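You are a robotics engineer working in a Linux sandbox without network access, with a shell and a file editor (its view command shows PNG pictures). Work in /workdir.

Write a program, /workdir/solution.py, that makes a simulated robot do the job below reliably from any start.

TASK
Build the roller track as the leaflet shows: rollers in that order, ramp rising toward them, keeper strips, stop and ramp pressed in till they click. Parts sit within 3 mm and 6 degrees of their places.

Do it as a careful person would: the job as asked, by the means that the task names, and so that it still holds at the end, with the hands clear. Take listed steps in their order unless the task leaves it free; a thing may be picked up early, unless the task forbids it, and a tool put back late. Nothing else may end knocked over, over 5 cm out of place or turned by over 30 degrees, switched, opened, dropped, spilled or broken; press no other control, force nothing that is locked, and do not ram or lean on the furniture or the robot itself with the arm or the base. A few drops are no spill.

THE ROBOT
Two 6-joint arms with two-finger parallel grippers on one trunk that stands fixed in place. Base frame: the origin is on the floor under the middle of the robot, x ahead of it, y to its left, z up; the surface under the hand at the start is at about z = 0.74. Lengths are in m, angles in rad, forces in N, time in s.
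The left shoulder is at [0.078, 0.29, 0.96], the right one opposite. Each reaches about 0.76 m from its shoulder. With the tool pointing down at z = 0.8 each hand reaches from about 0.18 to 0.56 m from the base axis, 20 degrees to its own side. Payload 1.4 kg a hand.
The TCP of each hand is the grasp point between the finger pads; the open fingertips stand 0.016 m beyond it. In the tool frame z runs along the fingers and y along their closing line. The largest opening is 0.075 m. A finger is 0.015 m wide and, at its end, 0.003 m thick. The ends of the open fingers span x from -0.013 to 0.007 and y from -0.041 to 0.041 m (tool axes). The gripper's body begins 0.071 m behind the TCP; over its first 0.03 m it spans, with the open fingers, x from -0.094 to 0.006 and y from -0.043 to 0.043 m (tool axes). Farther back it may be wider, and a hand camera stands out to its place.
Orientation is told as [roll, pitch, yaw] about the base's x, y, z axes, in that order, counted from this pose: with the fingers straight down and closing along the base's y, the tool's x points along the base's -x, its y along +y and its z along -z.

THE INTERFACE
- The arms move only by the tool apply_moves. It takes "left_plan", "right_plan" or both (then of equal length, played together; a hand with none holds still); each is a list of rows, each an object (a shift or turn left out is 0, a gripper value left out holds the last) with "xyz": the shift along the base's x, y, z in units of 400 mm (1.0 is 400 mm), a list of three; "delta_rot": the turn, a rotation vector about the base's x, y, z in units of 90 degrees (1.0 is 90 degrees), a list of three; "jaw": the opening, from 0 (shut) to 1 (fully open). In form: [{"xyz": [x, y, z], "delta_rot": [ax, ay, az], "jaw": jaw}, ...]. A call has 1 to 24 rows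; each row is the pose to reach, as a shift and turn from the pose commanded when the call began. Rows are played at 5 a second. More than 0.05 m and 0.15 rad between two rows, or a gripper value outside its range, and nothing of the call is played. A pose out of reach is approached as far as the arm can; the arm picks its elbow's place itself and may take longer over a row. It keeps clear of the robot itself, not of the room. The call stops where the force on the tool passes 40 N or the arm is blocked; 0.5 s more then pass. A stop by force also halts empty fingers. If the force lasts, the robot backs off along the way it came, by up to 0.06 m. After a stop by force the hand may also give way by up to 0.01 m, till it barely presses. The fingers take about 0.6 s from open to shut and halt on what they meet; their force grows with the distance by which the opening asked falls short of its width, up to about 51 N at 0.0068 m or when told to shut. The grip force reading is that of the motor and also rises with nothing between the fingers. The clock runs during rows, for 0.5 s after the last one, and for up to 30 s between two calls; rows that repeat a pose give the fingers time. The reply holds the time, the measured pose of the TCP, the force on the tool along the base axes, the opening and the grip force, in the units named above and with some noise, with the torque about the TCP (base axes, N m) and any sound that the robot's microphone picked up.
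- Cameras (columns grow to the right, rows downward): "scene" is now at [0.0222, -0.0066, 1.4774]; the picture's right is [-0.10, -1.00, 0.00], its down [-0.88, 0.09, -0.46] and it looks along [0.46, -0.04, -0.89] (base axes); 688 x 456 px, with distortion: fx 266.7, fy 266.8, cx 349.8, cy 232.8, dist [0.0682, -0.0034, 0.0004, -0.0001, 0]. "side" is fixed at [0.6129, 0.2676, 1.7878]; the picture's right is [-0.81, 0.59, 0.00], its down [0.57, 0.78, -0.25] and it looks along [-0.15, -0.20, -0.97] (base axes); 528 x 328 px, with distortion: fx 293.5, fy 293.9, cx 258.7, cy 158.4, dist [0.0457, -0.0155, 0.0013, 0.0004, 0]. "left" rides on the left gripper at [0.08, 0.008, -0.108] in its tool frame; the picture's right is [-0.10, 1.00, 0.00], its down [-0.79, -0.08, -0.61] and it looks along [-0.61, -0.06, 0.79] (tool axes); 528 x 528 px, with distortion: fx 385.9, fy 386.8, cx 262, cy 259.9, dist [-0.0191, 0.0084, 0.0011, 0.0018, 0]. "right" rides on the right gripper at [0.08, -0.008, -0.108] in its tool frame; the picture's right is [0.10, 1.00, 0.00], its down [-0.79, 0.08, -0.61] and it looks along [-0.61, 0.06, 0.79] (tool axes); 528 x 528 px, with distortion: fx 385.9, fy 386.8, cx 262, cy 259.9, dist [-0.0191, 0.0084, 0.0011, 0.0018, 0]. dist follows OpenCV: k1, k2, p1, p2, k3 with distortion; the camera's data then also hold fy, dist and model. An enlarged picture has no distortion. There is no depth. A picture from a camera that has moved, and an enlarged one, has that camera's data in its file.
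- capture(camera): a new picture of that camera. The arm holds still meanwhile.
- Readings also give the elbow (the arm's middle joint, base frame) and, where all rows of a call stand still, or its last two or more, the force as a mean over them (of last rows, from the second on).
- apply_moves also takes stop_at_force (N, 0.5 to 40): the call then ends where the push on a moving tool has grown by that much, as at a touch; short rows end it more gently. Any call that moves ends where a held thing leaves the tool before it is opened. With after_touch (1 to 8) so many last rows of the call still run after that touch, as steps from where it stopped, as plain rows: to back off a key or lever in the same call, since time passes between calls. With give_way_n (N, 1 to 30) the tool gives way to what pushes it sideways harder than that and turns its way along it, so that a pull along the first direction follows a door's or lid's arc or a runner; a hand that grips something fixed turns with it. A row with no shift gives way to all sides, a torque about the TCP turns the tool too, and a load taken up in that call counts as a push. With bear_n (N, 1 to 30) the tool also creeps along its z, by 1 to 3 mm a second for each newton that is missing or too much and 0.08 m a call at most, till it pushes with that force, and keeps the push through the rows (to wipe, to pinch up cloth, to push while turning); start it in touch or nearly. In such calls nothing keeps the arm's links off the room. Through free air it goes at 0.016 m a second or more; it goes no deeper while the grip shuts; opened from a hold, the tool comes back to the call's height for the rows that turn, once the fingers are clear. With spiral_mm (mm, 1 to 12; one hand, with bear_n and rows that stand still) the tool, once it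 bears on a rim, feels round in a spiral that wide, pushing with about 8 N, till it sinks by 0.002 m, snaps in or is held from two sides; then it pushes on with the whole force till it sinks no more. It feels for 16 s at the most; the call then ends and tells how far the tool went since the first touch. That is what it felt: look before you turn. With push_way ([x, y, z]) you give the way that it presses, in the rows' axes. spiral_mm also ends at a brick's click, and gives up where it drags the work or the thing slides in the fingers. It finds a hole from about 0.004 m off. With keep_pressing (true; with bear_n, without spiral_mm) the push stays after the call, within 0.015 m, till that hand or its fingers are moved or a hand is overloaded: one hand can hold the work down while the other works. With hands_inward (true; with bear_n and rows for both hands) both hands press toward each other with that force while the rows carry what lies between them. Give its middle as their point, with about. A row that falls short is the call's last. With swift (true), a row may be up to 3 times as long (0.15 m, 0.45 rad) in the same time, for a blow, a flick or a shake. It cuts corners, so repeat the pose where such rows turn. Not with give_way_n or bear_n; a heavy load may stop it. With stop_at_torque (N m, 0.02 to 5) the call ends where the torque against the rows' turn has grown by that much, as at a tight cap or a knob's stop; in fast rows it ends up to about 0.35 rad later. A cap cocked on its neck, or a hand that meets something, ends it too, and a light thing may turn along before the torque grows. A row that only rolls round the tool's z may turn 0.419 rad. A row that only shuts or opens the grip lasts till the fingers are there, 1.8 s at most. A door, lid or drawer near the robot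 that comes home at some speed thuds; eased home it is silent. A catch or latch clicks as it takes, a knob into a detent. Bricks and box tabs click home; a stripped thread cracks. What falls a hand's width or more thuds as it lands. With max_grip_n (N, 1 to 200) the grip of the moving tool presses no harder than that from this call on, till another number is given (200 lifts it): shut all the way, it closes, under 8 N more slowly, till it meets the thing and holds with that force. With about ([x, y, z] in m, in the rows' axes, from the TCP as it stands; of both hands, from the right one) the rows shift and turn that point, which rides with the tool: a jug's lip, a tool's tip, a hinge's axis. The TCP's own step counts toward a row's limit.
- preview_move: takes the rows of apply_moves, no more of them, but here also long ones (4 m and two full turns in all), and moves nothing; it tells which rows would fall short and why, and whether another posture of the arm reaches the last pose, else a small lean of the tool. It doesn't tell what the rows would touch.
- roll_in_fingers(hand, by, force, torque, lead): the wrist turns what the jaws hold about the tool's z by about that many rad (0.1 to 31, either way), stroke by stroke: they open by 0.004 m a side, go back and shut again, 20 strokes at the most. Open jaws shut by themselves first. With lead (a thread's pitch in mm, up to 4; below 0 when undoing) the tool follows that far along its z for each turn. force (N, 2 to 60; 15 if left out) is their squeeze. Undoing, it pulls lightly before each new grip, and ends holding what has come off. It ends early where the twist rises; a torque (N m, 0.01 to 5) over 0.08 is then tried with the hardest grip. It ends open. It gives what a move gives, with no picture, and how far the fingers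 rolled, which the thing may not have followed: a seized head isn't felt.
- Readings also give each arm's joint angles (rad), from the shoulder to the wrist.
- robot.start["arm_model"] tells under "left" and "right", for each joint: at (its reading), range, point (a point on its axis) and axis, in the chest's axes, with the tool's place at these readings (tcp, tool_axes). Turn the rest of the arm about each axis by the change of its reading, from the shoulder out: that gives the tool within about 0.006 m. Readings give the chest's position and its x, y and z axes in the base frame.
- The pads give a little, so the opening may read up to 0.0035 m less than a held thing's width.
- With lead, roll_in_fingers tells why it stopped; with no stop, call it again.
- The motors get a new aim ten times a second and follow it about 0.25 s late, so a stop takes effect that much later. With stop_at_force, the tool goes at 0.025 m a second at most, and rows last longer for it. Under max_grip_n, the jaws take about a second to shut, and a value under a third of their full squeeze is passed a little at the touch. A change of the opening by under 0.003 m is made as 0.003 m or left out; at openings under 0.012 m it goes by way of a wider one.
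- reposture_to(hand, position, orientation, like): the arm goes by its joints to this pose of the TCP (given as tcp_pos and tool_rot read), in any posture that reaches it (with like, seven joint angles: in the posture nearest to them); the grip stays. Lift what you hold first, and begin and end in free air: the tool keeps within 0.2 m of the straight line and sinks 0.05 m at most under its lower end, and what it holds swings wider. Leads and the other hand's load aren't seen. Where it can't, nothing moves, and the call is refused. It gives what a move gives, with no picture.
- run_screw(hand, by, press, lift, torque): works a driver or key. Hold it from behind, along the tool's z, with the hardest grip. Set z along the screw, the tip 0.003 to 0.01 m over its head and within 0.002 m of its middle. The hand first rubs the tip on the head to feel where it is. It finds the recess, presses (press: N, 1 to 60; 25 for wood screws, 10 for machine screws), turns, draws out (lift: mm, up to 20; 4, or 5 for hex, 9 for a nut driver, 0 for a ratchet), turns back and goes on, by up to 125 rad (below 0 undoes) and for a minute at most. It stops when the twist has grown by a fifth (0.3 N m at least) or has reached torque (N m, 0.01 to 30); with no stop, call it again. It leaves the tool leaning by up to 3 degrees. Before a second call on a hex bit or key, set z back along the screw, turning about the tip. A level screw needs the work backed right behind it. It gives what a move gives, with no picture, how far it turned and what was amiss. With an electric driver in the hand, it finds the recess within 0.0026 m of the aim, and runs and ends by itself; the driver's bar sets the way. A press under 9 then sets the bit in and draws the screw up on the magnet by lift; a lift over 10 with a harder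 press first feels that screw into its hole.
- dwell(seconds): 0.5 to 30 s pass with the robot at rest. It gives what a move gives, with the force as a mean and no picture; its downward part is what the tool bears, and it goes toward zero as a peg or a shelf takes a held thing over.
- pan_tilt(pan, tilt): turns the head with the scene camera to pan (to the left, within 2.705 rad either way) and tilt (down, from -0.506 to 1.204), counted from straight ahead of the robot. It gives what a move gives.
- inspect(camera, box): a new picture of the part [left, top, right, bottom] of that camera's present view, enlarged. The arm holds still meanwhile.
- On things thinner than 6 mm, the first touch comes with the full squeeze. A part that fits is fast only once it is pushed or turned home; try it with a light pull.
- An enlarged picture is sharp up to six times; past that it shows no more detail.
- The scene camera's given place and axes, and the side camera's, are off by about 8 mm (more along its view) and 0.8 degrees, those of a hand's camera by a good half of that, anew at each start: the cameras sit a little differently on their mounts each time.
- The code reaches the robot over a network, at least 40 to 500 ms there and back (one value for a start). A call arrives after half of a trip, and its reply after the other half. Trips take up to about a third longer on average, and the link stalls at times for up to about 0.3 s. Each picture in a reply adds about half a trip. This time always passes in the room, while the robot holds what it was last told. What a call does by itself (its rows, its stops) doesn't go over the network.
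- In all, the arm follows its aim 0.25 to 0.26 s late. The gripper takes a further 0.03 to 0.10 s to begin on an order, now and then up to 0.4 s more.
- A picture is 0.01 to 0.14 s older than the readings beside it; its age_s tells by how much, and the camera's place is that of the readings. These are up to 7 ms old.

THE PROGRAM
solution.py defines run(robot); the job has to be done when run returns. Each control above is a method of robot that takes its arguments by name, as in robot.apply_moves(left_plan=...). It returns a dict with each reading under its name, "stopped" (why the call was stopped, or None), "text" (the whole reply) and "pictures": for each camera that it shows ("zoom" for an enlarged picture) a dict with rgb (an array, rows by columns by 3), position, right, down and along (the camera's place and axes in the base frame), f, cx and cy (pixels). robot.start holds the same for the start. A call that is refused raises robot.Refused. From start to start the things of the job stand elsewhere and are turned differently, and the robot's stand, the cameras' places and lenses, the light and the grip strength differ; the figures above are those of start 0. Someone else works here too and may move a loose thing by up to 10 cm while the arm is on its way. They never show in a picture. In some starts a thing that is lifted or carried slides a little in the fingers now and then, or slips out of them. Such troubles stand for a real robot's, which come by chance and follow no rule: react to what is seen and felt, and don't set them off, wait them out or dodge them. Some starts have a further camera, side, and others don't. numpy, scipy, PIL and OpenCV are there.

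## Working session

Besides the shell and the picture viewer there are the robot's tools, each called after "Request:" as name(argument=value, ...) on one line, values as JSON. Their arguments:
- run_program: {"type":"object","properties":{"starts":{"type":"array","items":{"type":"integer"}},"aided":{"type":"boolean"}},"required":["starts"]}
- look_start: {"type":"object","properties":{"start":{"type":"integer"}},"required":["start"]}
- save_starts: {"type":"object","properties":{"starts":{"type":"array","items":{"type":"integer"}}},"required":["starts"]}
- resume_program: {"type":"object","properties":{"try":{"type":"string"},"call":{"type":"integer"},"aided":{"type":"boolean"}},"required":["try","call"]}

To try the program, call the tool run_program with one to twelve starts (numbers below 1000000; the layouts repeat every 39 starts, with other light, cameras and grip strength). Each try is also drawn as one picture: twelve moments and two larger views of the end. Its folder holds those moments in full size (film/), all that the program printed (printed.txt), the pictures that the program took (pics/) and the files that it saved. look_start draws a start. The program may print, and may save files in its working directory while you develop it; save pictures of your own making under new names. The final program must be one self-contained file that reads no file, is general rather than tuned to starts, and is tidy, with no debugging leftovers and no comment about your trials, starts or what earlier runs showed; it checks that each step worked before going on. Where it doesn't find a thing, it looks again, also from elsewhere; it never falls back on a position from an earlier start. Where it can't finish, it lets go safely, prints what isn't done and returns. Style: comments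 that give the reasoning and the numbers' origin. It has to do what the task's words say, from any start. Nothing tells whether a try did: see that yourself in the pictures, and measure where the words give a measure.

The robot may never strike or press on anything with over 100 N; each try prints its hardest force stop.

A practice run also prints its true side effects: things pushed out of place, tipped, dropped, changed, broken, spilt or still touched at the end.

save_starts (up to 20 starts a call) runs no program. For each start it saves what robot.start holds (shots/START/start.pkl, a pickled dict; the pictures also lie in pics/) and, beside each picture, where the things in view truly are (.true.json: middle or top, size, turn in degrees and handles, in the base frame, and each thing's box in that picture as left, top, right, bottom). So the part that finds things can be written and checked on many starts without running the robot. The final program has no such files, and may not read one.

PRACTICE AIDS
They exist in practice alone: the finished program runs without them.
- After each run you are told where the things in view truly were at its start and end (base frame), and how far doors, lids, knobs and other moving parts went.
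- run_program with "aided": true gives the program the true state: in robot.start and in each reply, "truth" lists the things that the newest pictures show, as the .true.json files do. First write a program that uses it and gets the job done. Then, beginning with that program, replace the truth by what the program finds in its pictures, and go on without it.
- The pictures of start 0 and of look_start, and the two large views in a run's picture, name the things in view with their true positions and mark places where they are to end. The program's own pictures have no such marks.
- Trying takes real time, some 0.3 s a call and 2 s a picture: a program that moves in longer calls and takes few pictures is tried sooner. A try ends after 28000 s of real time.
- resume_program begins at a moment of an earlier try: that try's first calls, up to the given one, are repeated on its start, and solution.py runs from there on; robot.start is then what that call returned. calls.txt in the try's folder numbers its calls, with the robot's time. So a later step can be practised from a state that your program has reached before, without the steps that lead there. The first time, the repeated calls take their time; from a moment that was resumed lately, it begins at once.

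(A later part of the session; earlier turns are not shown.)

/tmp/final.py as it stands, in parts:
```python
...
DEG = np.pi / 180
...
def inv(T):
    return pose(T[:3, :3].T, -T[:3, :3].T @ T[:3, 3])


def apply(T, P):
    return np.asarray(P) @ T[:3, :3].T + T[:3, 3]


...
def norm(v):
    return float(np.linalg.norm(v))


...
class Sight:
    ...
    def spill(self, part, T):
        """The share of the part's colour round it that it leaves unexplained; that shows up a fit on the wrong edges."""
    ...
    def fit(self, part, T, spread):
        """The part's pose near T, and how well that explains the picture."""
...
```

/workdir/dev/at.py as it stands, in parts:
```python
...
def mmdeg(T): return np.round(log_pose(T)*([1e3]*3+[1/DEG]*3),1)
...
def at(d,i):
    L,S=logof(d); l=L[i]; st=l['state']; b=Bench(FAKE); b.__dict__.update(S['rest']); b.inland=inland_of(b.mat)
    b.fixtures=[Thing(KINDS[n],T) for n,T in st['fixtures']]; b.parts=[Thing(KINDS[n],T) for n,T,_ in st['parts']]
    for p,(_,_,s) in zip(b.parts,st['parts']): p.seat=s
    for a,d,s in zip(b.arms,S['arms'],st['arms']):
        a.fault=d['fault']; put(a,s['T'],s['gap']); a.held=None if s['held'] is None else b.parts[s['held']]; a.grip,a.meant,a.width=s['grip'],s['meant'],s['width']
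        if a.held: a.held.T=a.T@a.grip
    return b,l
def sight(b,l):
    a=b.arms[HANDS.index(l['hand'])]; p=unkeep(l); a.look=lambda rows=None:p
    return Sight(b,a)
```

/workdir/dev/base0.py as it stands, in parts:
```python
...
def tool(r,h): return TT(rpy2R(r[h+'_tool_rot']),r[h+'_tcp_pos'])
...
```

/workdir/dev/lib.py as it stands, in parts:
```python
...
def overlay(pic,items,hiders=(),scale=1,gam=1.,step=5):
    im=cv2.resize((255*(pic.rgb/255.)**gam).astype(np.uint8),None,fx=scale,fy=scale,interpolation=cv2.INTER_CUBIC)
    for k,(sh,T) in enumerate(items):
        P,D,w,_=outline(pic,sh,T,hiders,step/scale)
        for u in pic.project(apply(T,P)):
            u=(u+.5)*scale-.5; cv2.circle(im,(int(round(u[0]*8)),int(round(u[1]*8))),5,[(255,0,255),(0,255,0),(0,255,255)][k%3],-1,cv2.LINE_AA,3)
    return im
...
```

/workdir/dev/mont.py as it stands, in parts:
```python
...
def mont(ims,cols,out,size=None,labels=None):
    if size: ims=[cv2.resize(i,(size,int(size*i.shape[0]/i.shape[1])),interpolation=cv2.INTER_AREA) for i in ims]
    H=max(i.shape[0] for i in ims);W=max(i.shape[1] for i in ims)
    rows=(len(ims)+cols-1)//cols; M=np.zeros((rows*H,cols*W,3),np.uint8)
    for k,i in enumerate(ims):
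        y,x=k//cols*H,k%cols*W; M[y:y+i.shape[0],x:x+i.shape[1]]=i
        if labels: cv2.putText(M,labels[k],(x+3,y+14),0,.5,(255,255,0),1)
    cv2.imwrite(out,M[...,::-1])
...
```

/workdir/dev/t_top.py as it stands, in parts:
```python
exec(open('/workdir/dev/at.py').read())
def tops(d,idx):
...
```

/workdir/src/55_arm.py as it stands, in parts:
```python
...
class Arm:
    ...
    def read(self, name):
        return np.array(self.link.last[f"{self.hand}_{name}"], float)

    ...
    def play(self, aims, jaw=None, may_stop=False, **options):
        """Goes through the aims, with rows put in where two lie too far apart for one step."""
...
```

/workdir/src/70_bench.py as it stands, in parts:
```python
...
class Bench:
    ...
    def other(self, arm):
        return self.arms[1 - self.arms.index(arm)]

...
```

```bash
cd /workdir && cat dev/at.py dev/sub.py dev/dbg.py dev/x_run.py dev/final.py; ls runs | tail -30; df -h . | tail -1
```

```text
# exec: at(dir,idx) -> bench as it was at that kept picture (offline)
exec(open('/workdir/dev/lib.py').read())
import gzip,functools
NOTES=[]; LOG=[{}]
def note(*a): NOTES.append(' '.join(str(x) for x in a))
def keep(*a,**k): pass
def mmdeg(T): return np.round(log_pose(T)*([1e3]*3+[1/DEG]*3),1)
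def describe(k,i):
    g=k if isinstance(k,Grasps) else GRASPS[k.shape]; H=g.held[i]; A=g.at[i]
    return 'w%.0f tip%s dir%s lean%.0f'%(g.width[i]*1e3,np.round(apply(H,[0,0,TIP])*1e3).astype(int),np.round(H[:3,2],2),apart(A,H)[1]/DEG)
class Fake:
    Refused=KeyError
    def __init__(s): s.start=dict(pickle.load(open('/workdir/shots/0/start.pkl','rb')))
FAKE=Fake()
@functools.lru_cache(2)
def logof(d): return pickle.load(open(d+'/log.pkl','rb'))['log'],pickle.load(gzip.open(d+'/cp_cal.pkl','rb'))
def put(a,T,gap):
    R=chain(a.hand,a.angles_for(T))[0]; L=a.link.last=dict(a.link.last)
    L[a.hand+'_tcp_pos']=R[:3,3]; L[a.hand+'_tool_rot']=Rotation.from_matrix(R[:3,:3]@DOWN.T).as_euler('xyz'); L[a.hand+'_finger_gap']=gap; a.aim=R
def at(d,i):
    L,S=logof(d); l=L[i]; st=l['state']; b=Bench(FAKE); b.__dict__.update(S['rest']); b.inland=inland_of(b.mat)
    b.fixtures=[Thing(KINDS[n],T) for n,T in st['fixtures']]; b.parts=[Thing(KINDS[n],T) for n,T,_ in st['parts']]
    for p,(_,_,s) in zip(b.parts,st['parts']): p.seat=s
    for a,d,s in zip(b.arms,S['arms'],st['arms']):
        a.fault=d['fault']; put(a,s['T'],s['gap']); a.held=None if s['held'] is None else b.parts[s['held']]; a.grip,a.meant,a.width=s['grip'],s['meant'],s['width']
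        if a.held: a.held.T=a.T@a.grip
    return b,l
def sight(b,l):
    a=b.arms[HANDS.index(l['hand'])]; p=unkeep(l); a.look=lambda rows=None:p
    return Sight(b,a)
def sub(f,a,b,n=1):
    f=f if f.startswith('/') else __import__('glob').glob('/workdir/src/'+f+'*')[0] if f[0].isdigit() else '/workdir/'+f
    s=open(f).read(); assert a in s,(f,a); open(f,'w').write(s.replace(a,b) if n==0 else s.replace(a,b,n))
def between(f,a,b,new):
    f=__import__('glob').glob('/workdir/src/'+f+'*')[0]
    s=open(f).read(); i=s.index(a); j=s.index(b,i) if b else len(s); open(f,'w').write(s[:i]+new+s[j:])
import pickle,traceback,time
np.set_printoptions(precision=4,suppress=True,linewidth=200)
LOG=[]; NOTES=[]; HOOK={}; CNT=[None]
KINDS={k.name:k for k in list(ROLLERS.values())+[KEEPER,CARTON_STOP,ENTRY_RAMP,TRACK,ROLLER_RACK,STRIP_HOLDER]}
def note(*a):
    NOTES.append(' '.join(str(x) for x in a)); open('notes.txt','a').write(NOTES[-1]+'\n')
def keep(tag,pic,arm=None,**k):
    if tag not in('cal',): note('   #%d'%len(LOG),tag,'call',CNT[0] and CNT[0].n)
    LOG.append(dict(tag=tag,rgb=cv2.imencode('.png',pic.rgb)[1],f=pic.f,c=pic.c,dist=pic.dist,at=pic.at,gap=arm and arm.gap,mount=arm and arm.mount,state=state(),hand=arm and arm.hand,truth=CNT[0] and CNT[0].truth,**k))
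def dump(**k): pickle.dump(dict(log=LOG,**k),open('log.pkl','wb'))
def mmdeg(T): return np.round(log_pose(T)*([1e3]*3+[1/DEG]*3),1)
def describe(k,i):
    g=k if isinstance(k,Grasps) else GRASPS[k.shape]; H=g.held[i]; A=g.at[i]
    return 'w%.0f tip%s dir%s lean%.0f'%(g.width[i]*1e3,np.round(apply(H,[0,0,TIP])*1e3).astype(int),np.round(H[:3,2],2),apart(A,H)[1]/DEG)
class Counter:
    def __init__(s,robot,n=0): s.r=robot; s.n=n; s.start=robot.start; s.Refused=robot.Refused; s.truth=None; CNT[0]=s
    def __getattr__(s,name):
        def f(**k):
            s.n+=1; r=getattr(s.r,name)(**k); s.truth=r.get('truth',s.truth)
            extra=[l for l in r.get('text','').split('\n') if name not in('capture','inspect') and not l.startswith(('time_s','left_','right_','chest','head ')) and l.strip()]
            extra=[l for l in extra if not l.startswith(('Played','truth')) and 'joints allow' not in l and not l.startswith('stops so far')]
            if extra: note('   >>',s.n,name,' | '.join(extra)[:300])
            return r
        return f
def checkpoint(b,tag):
    b.link.call('dwell',seconds=0.5); n=CNT[0].n
    pk=lambda t:(t.kind.name,t.T,t.score,{k:v for k,v in t.__dict__.items() if k not in('kind','shape','T','score')})
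    S=dict(n=n,arms=[dict({k:v for k,v in a.__dict__.items() if k not in('link','held')},held=b.parts.index(a.held) if a.held else None) for a in b.arms],
           fixtures=[pk(t) for t in b.fixtures],parts=[pk(t) for t in b.parts],rest={k:v for k,v in b.__dict__.items() if k not in('link','arms','fixtures','parts')})
    import gzip; pickle.dump(S,gzip.open('cp_%s.pkl'%tag,'wb',1)); note('CHECKPOINT',tag,'call',n,'t',b.link.last['time_s'])
def restore(robot,f):
    import gzip; S=pickle.load(gzip.open(f,'rb')); b=Bench(Counter(robot,S['n'])); b.__dict__.update(S['rest']); b.inland=inland_of(b.mat)
    def un(t): x=Thing(KINDS[t[0]],t[1],t[2]); x.__dict__.update(t[3]); return x
    b.fixtures=[un(t) for t in S['fixtures']]; b.parts=[un(t) for t in S['parts']]
    for a,d in zip(b.arms,S['arms']): a.__dict__.update(d); a.lag=LAG.copy(); a.held=None if d['held'] is None else b.parts[d['held']]
    return b
def truth(name,near=None):
    T=[t for t in CNT[0].truth or [] if name in t['name']]
    if near is not None and T: T=[min(T,key=lambda t:norm(np.subtract(t['centre'],near)))]
    return [(t['centre'],t['yaw'],t['tilt']) for t in T]
_init=Bench.__init__
def _bi(b,robot): _init(b,robot); HOOK['b']=b
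Bench.__init__=_bi
def state():
    b=HOOK.get('b')
    return b and dict(fixtures=[(t.kind.name,t.T) for t in b.fixtures],parts=[(t.kind.name,t.T,t.seat) for t in b.parts],
        arms=[dict(T=a.T,gap=a.gap,mount=a.mount,held=b.parts.index(a.held) if a.held in b.parts else None,grip=a.grip,meant=a.meant,width=a.width) for a in b.arms])
_run=run
def run(robot):
    t0=time.time(); c=Counter(robot)
    try: _run(c)
    except Exception: note(traceback.format_exc()); print('CRASH')
    finally: print('troubles',sum(n.startswith('TROUBLE') for n in NOTES),'real %.0f cpu %.0f'%(time.time()-t0,time.process_time())); dump()
# final.py: src without the development lines -> solution.py
import glob,re,ast,sys,builtins
out=[]
for f in sorted(glob.glob('/workdir/src/*.py')):
    for l in open(f).read().splitlines():
        if re.match(r'\s*(note\(|keep\(|LOG\[|checkpoint\()',l): continue
        out.append(l)
s='\n'.join(out).rstrip()+'\n'
s=re.sub(r'\n{4,}','\n\n\n',s)
tree=ast.parse(s)
for w in ('note(','mmdeg','describe(','truth(','checkpoint','traceback','LOG','pickle','open('):
    for i,l in enumerate(s.split('\n')):
        if w in l: print('LEFT',i+1,l)
loads=[n.id for n in ast.walk(tree) if isinstance(n,ast.Name) and isinstance(n.ctx,ast.Load)]
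attrs={n.attr for n in ast.walk(tree) if isinstance(n,ast.Attribute) and isinstance(n.ctx,ast.Load)}
for n in tree.body:
    names=[n.name] if isinstance(n,(ast.FunctionDef,ast.ClassDef)) else [a.asname or a.name for a in n.names] if isinstance(n,(ast.Import,ast.ImportFrom)) else [x.id for x in ast.walk(n) if isinstance(x,ast.Name) and isinstance(x.ctx,ast.Store)] if isinstance(n,ast.Assign) else []
    for x in names:
        if x not in loads and x!='run': print('UNUSED',x)
    if isinstance(n,ast.ClassDef):
        for m in n.body:
            if isinstance(m,ast.FunctionDef) and m.name not in attrs and not m.name.startswith('__'): print('UNUSED method',n.name,m.name)
for n in ast.walk(tree):
    if isinstance(n,ast.Attribute) and isinstance(n.ctx,ast.Store) and n.attr not in attrs: print('UNUSED attr',n.attr,n.lineno)
    if isinstance(n,ast.FunctionDef):
        L={x.id for x in ast.walk(n) if isinstance(x,ast.Name) and isinstance(x.ctx,ast.Load)}
        S={x.id for x in ast.walk(n) if isinstance(x,ast.Name) and isinstance(x.ctx,ast.Store)}|{a.arg for a in n.args.args}
        for x in S-L-{'_','self'}: print('UNUSED local',n.name,x)
print(len(s.split('\n')),'lines;',sum(len(l)>120 for l in s.split('\n')),'over 120, longest',max(map(len,s.split('\n'))))
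open(sys.argv[1] if len(sys.argv)>1 else '/workdir/solution.py','w').write(s)
040_start23
040_start33
040_start34
040_start35
040_start36
040_start38
040_start7
040_start9
041_start12
041_start21
041_start23
041_start33
041_start34
041_start35
041_start36
041_start38
041_start7
041_start9
042_start40
042_start46
042_start48
042_start51
042_start62
042_start68
042_start73
042_start74
042_start75
042_start76
043_start68
044_start68
/dev/vda        252G   16G   66G  19% /
```

```bash
cd /workdir && grep -h -E ' offered ' runs/04[0-2]_start*/notes.txt | awk '{print $2}' | sort -n | head -40 | tr '\n' ' '; echo; grep -h -E ' offered ' runs/04[0-2]_start*/notes.txt | wc -l; grep -h -E '^TROUBLE' runs/04[0-2]_start*/notes.txt | sort | uniq -c | sort -rn; sed -n '/^def play/,/^def /p' src/*.py | head -30; cat dev/multi.py
```

```text
-0.65 -0.61 offered offered offered offered offered offered offered offered offered offered offered offered offered offered offered offered offered offered offered offered offered offered offered offered offered offered offered offered offered offered offered offered offered offered offered offered offered offered 
272
    147 TROUBLE no way within reach
     48 TROUBLE a part is missing
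     13 TROUBLE the hand doesn't get to its place
      6 TROUBLE the keeper strip doesn't go in
      6 TROUBLE a pose is out of reach
      4 TROUBLE the keeper strip doesn't click
      3 TROUBLE the red roller is not in its seat
      3 TROUBLE the keeper strip doesn't show to the other hand
      3 TROUBLE the fingers missed the keeper strip
      3 TROUBLE no way on for the keeper strip
      2 TROUBLE the white roller is not in its seat
      2 TROUBLE the pictures of the keeper strip disagree
      2 TROUBLE the channel is not where it was
      2 TROUBLE stopped in row 3 (left hand): the held thing left the tool; the commanded pose is now the measured one
      2 TROUBLE no way to take the keeper strip
      1 TROUBLE the stop is not where it was
      1 TROUBLE the fingers met something beside the white roller
      1 TROUBLE the fingers met something beside the ramp
      1 TROUBLE the fingers met something beside the keeper strip
      1 TROUBLE stopped in row 6 (right hand): the held thing left the tool; the commanded pose is now the measured one
      1 TROUBLE stopped in row 6 (left hand): the held thing left the tool; the commanded pose is now the measured one
      1 TROUBLE stopped in row 5 (right hand): the held thing left the tool; the commanded pose is now the measured one
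      1 TROUBLE stopped in row 15 (right hand): the held thing left the tool; the commanded pose is now the measured one
      1 TROUBLE stopped in row 11 (right hand): the held thing left the tool; the commanded pose is now the measured one
      1 TROUBLE stopped in row 10 (right hand): the force on the tool passed its limit at 40 N (the readings are from after the stop); the commanded pose is now the measured one
      1 TROUBLE stopped in row 10 (left hand): the held thing left the tool; the commanded pose is now the measured one
      1 TROUBLE stopped in row 1 (right hand): the force on the tool passed its limit at 40 N (the readings are from after the stop); the commanded pose is now the measured one
      1 TROUBLE no way to take the stop
      1 TROUBLE no way on for the white roller
      1 TROUBLE no way on for the stop
def play(kind, T, shift_sd, turn_sd, axes=np.eye(3), pivot=None):
    """Spread for a part at T that may be off along and about `axes`, turning about its middle or the pivot."""
    frame = pose(T[:3, :3].T @ axes, kind.middle if pivot is None else apply(inv(T), pivot))
    spread = adjoint(frame) * np.r_[np.broadcast_to(shift_sd, 3), np.broadcast_to(turn_sd, 3)]
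    if kind.round:
        spread[4] = 0  # a roller's spin doesn't show
    return spread


def silhouette(pic, shape, T, canvas, value=1):
# multi.py run start:idx ... : kept pictures of several tries with their items
exec(open('/workdir/dev/lib.py').read())
import functools
@functools.lru_cache(1)
def L(s): return pickle.load(open('/workdir/runs/%s_start%s/log.pkl'%(sys.argv[1],s),'rb'))['log']
ims=[]
for a in sys.argv[2:]:
    s,i=a.split(':'); l=L(s)[int(i)]; p=unkeep(l); items=[(KINDS[n].shape,inv(p.at)@T) for n,T in l.get('items',[])][:1 if l['tag']!='view' else None]; hid=[]
    if l.get('mount') is not None: g=make_gripper(l['gap']); del g.planes[-1]; hid=[(g,inv(l['mount']),0)]
    ims.append(overlay(p,items,hid,scale=400/p.size[0],gam=.75,step=5)[:330])
mont(ims,4,'/tmp/m.png',None,sys.argv[2:])
```

```bash
cd /workdir && grep -h -E '^ offered ' runs/04[0-2]_start*/notes.txt | awk '{print $2}' | sort -n | tr '\n' ' '; echo; for d in runs/039_start* runs/04[0-2]_start*; do grep -A1 -E '^ offered (-|0\.[0-4])' $d/notes.txt | grep -v '^--' | paste - - | sed "s|^|$d|"; done
```

```text
-0.65 -0.61 0.28 0.34 0.42 0.43 0.49 0.53 0.54 0.56 0.56 0.57 0.57 0.57 0.58 0.58 0.58 0.58 0.59 0.59 0.59 0.60 0.60 0.60 0.60 0.62 0.62 0.62 0.62 0.64 0.64 0.64 0.65 0.65 0.65 0.65 0.66 0.67 0.67 0.67 0.68 0.68 0.68 0.68 0.68 0.68 0.69 0.70 0.70 0.70 0.70 0.70 0.71 0.71 0.71 0.71 0.71 0.72 0.72 0.72 0.72 0.72 0.73 0.73 0.73 0.74 0.74 0.74 0.74 0.74 0.74 0.75 0.75 0.75 0.75 0.76 0.77 0.77 0.77 0.77 0.77 0.78 0.78 0.78 0.78 0.78 0.78 0.79 0.79 0.79 0.79 0.80 0.80 0.80 0.80 0.80 0.80 0.80 0.80 0.81 0.81 0.81 0.81 0.82 0.82 0.82 0.83 0.83 0.83 0.84 0.84 0.84 0.84 0.84 0.84 0.85 0.85 0.85 0.85 0.85 0.85 0.85 0.86 0.87 0.87 0.88 0.88 0.88 0.88 0.89 0.91 0.91 0.91 0.91 0.91 0.93 
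runs/039_start24 offered -0.04 [-0.4 -4.4 -0.  -3.6 -0.7  2.9]	   #68 offered call 398
runs/039_start24 offered 0.39 [ 0.6 -0.3  0.4  0.4  1.3  0.8]	   #116 offered call 787
runs/039_start31 offered 0.49 [ 0.4 -0.7  0.2  0.5 -0.3  0.9]	   #94 offered call 608
runs/040_start34 offered 0.28 [-4.5  1.6 -0.2  0.5 -0.1  0.1]	   #81 offered call 476
runs/040_start34 offered 0.49 [ 0.7  1.9  0.2  0.9 -1.1 -1.6]	   #210 offered call 1243
runs/040_start36 offered 0.43 [-0.4 -0.1 -0.  -0.8 -0.5  1.3]	   #98 offered call 600
runs/041_start34 offered 0.34 [-0.9 -2.4  0.2 -0.5 -3.4 -0.9]	   #142 offered call 1085
runs/041_start36 offered -0.65 [-0.5 -2.2  0.   1.2  0.  -1.5]	   #105 offered call 726
runs/041_start36 offered 0.42 [ 2.4 -1.5 -0.  -5.7  1.3  3.4]	   #109 offered call 754
runs/042_start40 offered -0.61 [-0.  -0.7  0.  -0.1 -0.7 -4.1]	   #82 offered call 529
```

```bash
cd /workdir && cat > dev/t_off.py <<'E'
exec(open('/workdir/dev/at.py').read())
ims=[];names=[]
for a in sys.argv[1:]:
    r,s,i=a.split(':'); b,l=at('/workdir/runs/%s_start%s'%(r,s),int(i)); S=sight(b,l)
    giver=b.other(S.arm); part=giver.held; T0=part.T
    T,score=S.fit(part,T0,play(part.kind,T0,[0.002,0.002,0.0005],1.5*DEG,S.tool[:3,:3]))
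    pivot=apply(giver.T,[0,0,0.01])
    sp=np.c_[play(part.kind,T0,[0.002,0.002,0.0005],1.0*DEG,S.tool[:3,:3]),play(part.kind,T0,0,4*DEG,giver.T[:3,:3],pivot)[:,4],play(part.kind,T0,0,4*DEG,T0[:3,:3],pivot)[:,3]]
    T2,score2=S.fit(part,T0,sp)
    tr=[t for t in l['truth'] or [] if 'strip' in t['name']]; tr=min(tr,key=lambda t:norm(np.subtract(t['centre'],part.middle)))
    print(a,'%.2f %.2f'%(score,score2),mmdeg(inv(T0)@T),mmdeg(inv(T0)@T2),'spill %.2f'%S.spill(part,T2),tr['centre'],tr['yaw'],tr['tilt'],np.round(apply(T2,part.kind.middle),3))
    for t in (T0,T,T2):
        ims.append(overlay(S.pic,[(part.shape,inv(S.pic.at)@t)],[],scale=0.62,gam=.75,step=5)); names.append(a)
mont(ims,6,'/tmp/m.png',None,names)
E
python3 dev/t_off.py 042:40:82 041:36:105 041:36:109 041:34:142 039:24:68 040:34:81
```

```text
042:40:82 -0.61 0.74 [-0.1 -1.5  0.1  0.3  0.3  4.7] [ 2.9 13.8 -0.1  3.8  0.3  5. ] spill 0.02 [0.389, 0.017, 0.878] -1.0 50 [0.403 0.007 0.876]
041:36:105 -0.65 0.16 [ 0.4 -2.8  0.2 -1.8  0.1  0.6] [-5.3 -1.8 -0.1 -8.2 -1.2 -4. ] spill 0.05 [0.394, -0.002, 0.889] -91.0 69 [0.388 0.002 0.881]
041:36:109 0.42 0.49 [ 1.7 -0.8  1.2 -6.3 -0.3 -1.5] [-3.5  0.5  1.9 -7.3 -1.2 -9.5] spill 0.04 [0.326, -0.018, 0.876] 154.0 26 [ 0.318 -0.002  0.875]
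041:34:142 0.34 0.35 [-1.9  2.2 -0.4 -0.8  3.8  0.7] [-1.5  0.8 -0.1 -2.6  1.2  0.6] spill 0.00 [0.364, 0.002, 0.878] 89.0 31 [0.382 0.001 0.877]
039:24:68 -0.05 -0.01 [ 1.4  0.8  4.5  3.6 -3.   0.4] [ 3.1 -1.8  6.1 -1.3 -4.3  0.2] spill 0.19 [0.316, -0.002, 0.853] 154.0 43 [ 0.313 -0.001  0.843]
040:34:81 0.49 0.48 [ 4.6  1.4  0.2 -0.5 -0.1 -0.1] [ 4.2  0.8  0.4 -1.5  0.2 -0.2] spill 0.03 [0.369, -0.004, 0.857] -136.0 45 [ 0.386 -0.004  0.857]
```

View /tmp/m.png

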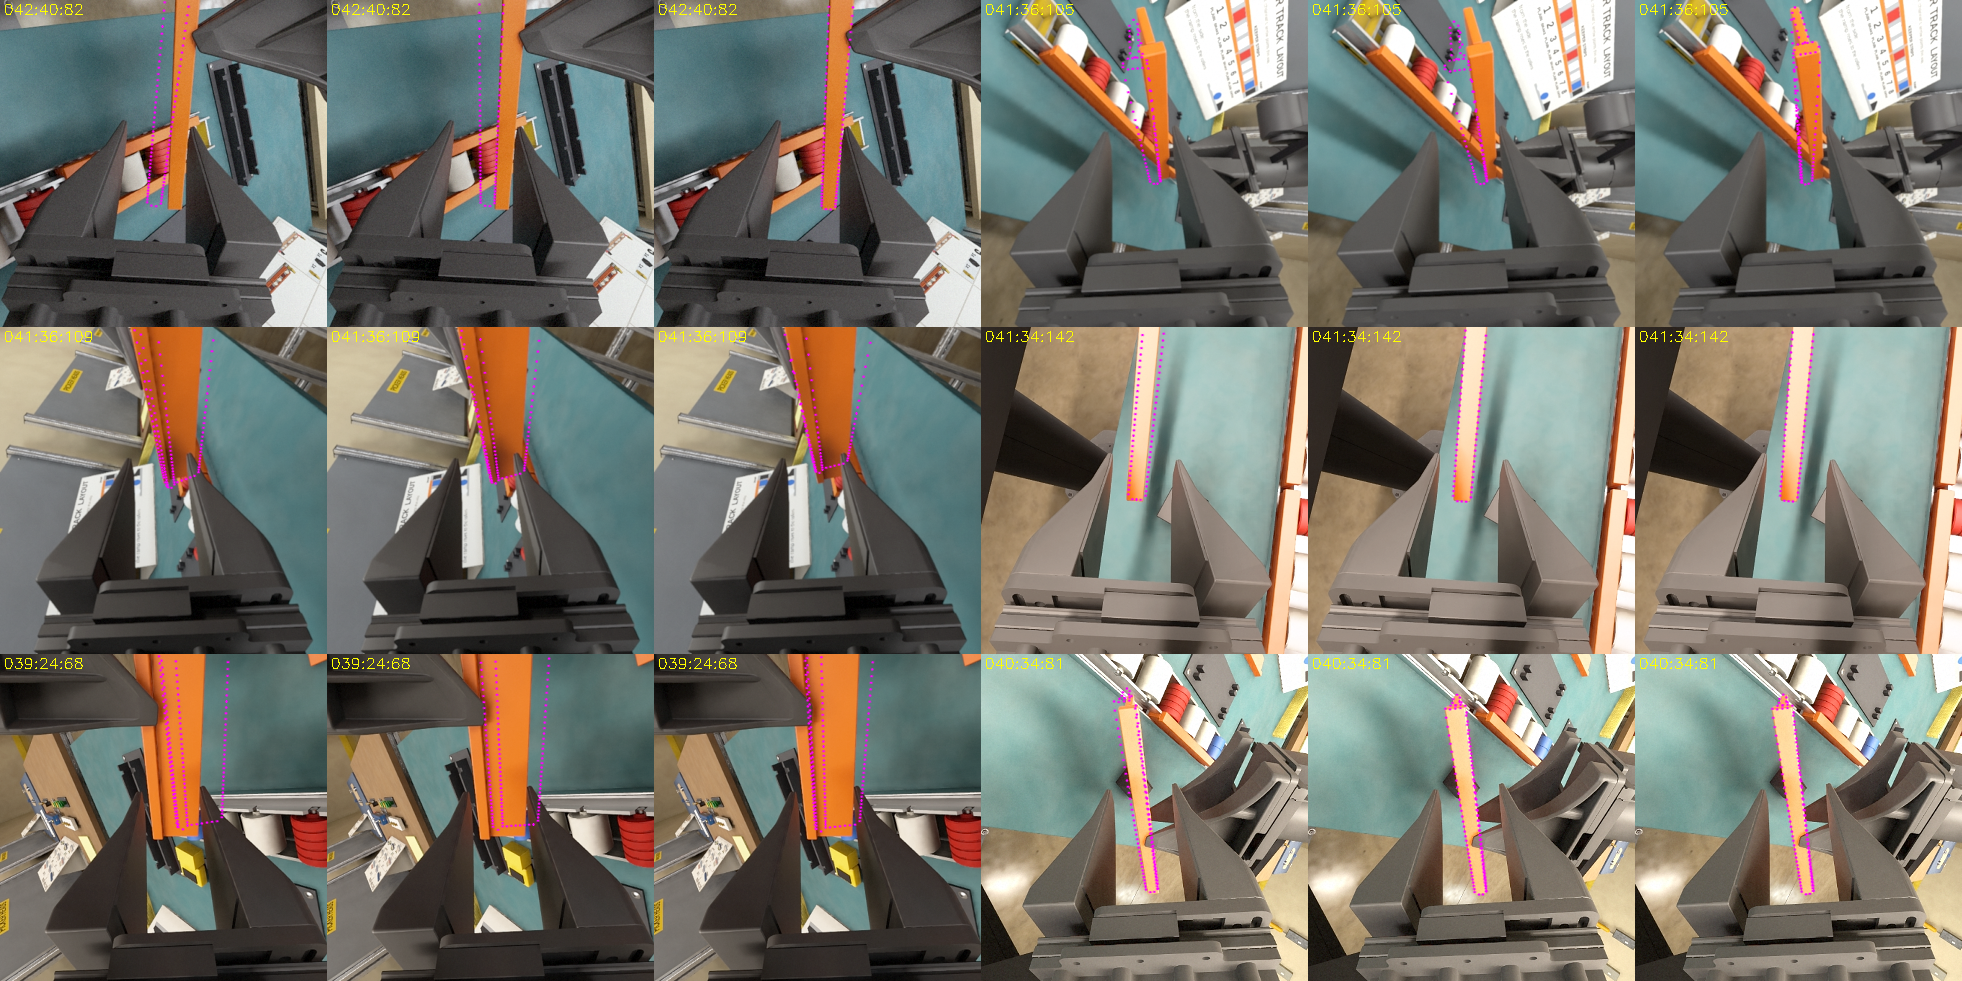

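```bash
cd /workdir && sed -i 's/sp=np.c_\[play(part.kind,T0,\[0.002,0.002,0.0005\],1.0\*DEG/sp=np.c_[play(part.kind,T0,[0.004,0.004,0.0015],1.5*DEG/' dev/t_off.py && python3 dev/t_off.py 042:40:82 041:36:105 041:36:109 041:34:142 039:24:68 040:34:81 039:24:116 039:31:94 040:34:210 040:36:98
```

```text
042:40:82 -0.61 0.76 [-0.1 -1.5  0.1  0.3  0.3  4.7] [ 1.1 13.3  2.9  3.3  1.3  5. ] spill 0.01 [0.389, 0.017, 0.878] -1.0 50 [0.403 0.004 0.878]
041:36:105 -0.65 0.49 [ 0.4 -2.8  0.2 -1.8  0.1  0.6] [-5.2  6.7 -0.7 -6.9  1.8  0.5] spill 0.04 [0.394, -0.002, 0.889] -91.0 69 [ 0.39  -0.002  0.888]
041:36:109 0.42 0.46 [ 1.7 -0.8  1.2 -6.3 -0.3 -1.5] [  5.2  -2.7   1.9 -10.5  -0.6  -1. ] spill 0.03 [0.326, -0.018, 0.876] 154.0 26 [0.311 0.003 0.878]
041:34:142 0.34 0.40 [-1.9  2.2 -0.4 -0.8  3.8  0.7] [-2.9  1.6 -2.4 -1.7  4.8  0.8] spill 0.00 [0.364, 0.002, 0.878] 89.0 31 [0.38  0.002 0.875]
039:24:68 -0.05 0.65 [ 1.4  0.8  4.5  3.6 -3.   0.4] [ 6.5  2.1 14.6  6.4 -4.   3.6] spill 0.06 [0.316, -0.002, 0.853] 154.0 43 [ 0.315 -0.006  0.85 ]
040:34:81 0.49 0.51 [ 4.6  1.4  0.2 -0.5 -0.1 -0.1] [ 6.9  0.   1.2 -2.8 -0.8 -0.2] spill 0.04 [0.369, -0.004, 0.857] -136.0 45 [ 0.384 -0.005  0.857]
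039:24:116 0.39 0.42 [-0.6  1.4 -0.4  1.3  0.4 -0.8] [ 0.2  0.1 -2.4  2.2  0.3 -0.3] spill 0.12 [0.401, -0.052, 0.762] 88.0 0 [ 0.319 -0.002  0.854]
039:31:94 0.49 0.52 [-1.6 -0.1  0.1 -0.6  2.1 -0.2] [ 0.5 -0.3 -1.3 -0.4 -0.8  0.2] spill 0.09 [0.365, -0.018, 0.762] 91.0 0 [ 0.318 -0.002  0.854]
040:34:210 0.50 0.50 [ 0.4 -1.7 -0.   0.7  1.3  1.8] [-0.3 -0.9 -1.4  1.9  1.3  1.8] spill 0.23 [0.3, -0.002, 0.882] -155.0 50 [ 0.318 -0.004  0.881]
040:36:98 0.43 0.54 [-0.7 -0.7  0.1 -1.5  0.8  0.1] [-8.8 -4.9  0.9 -5.7 -0.2 -3.1] spill 0.04 [0.318, -0.006, 0.876] 154.0 33 [0.314 0.004 0.874]
```

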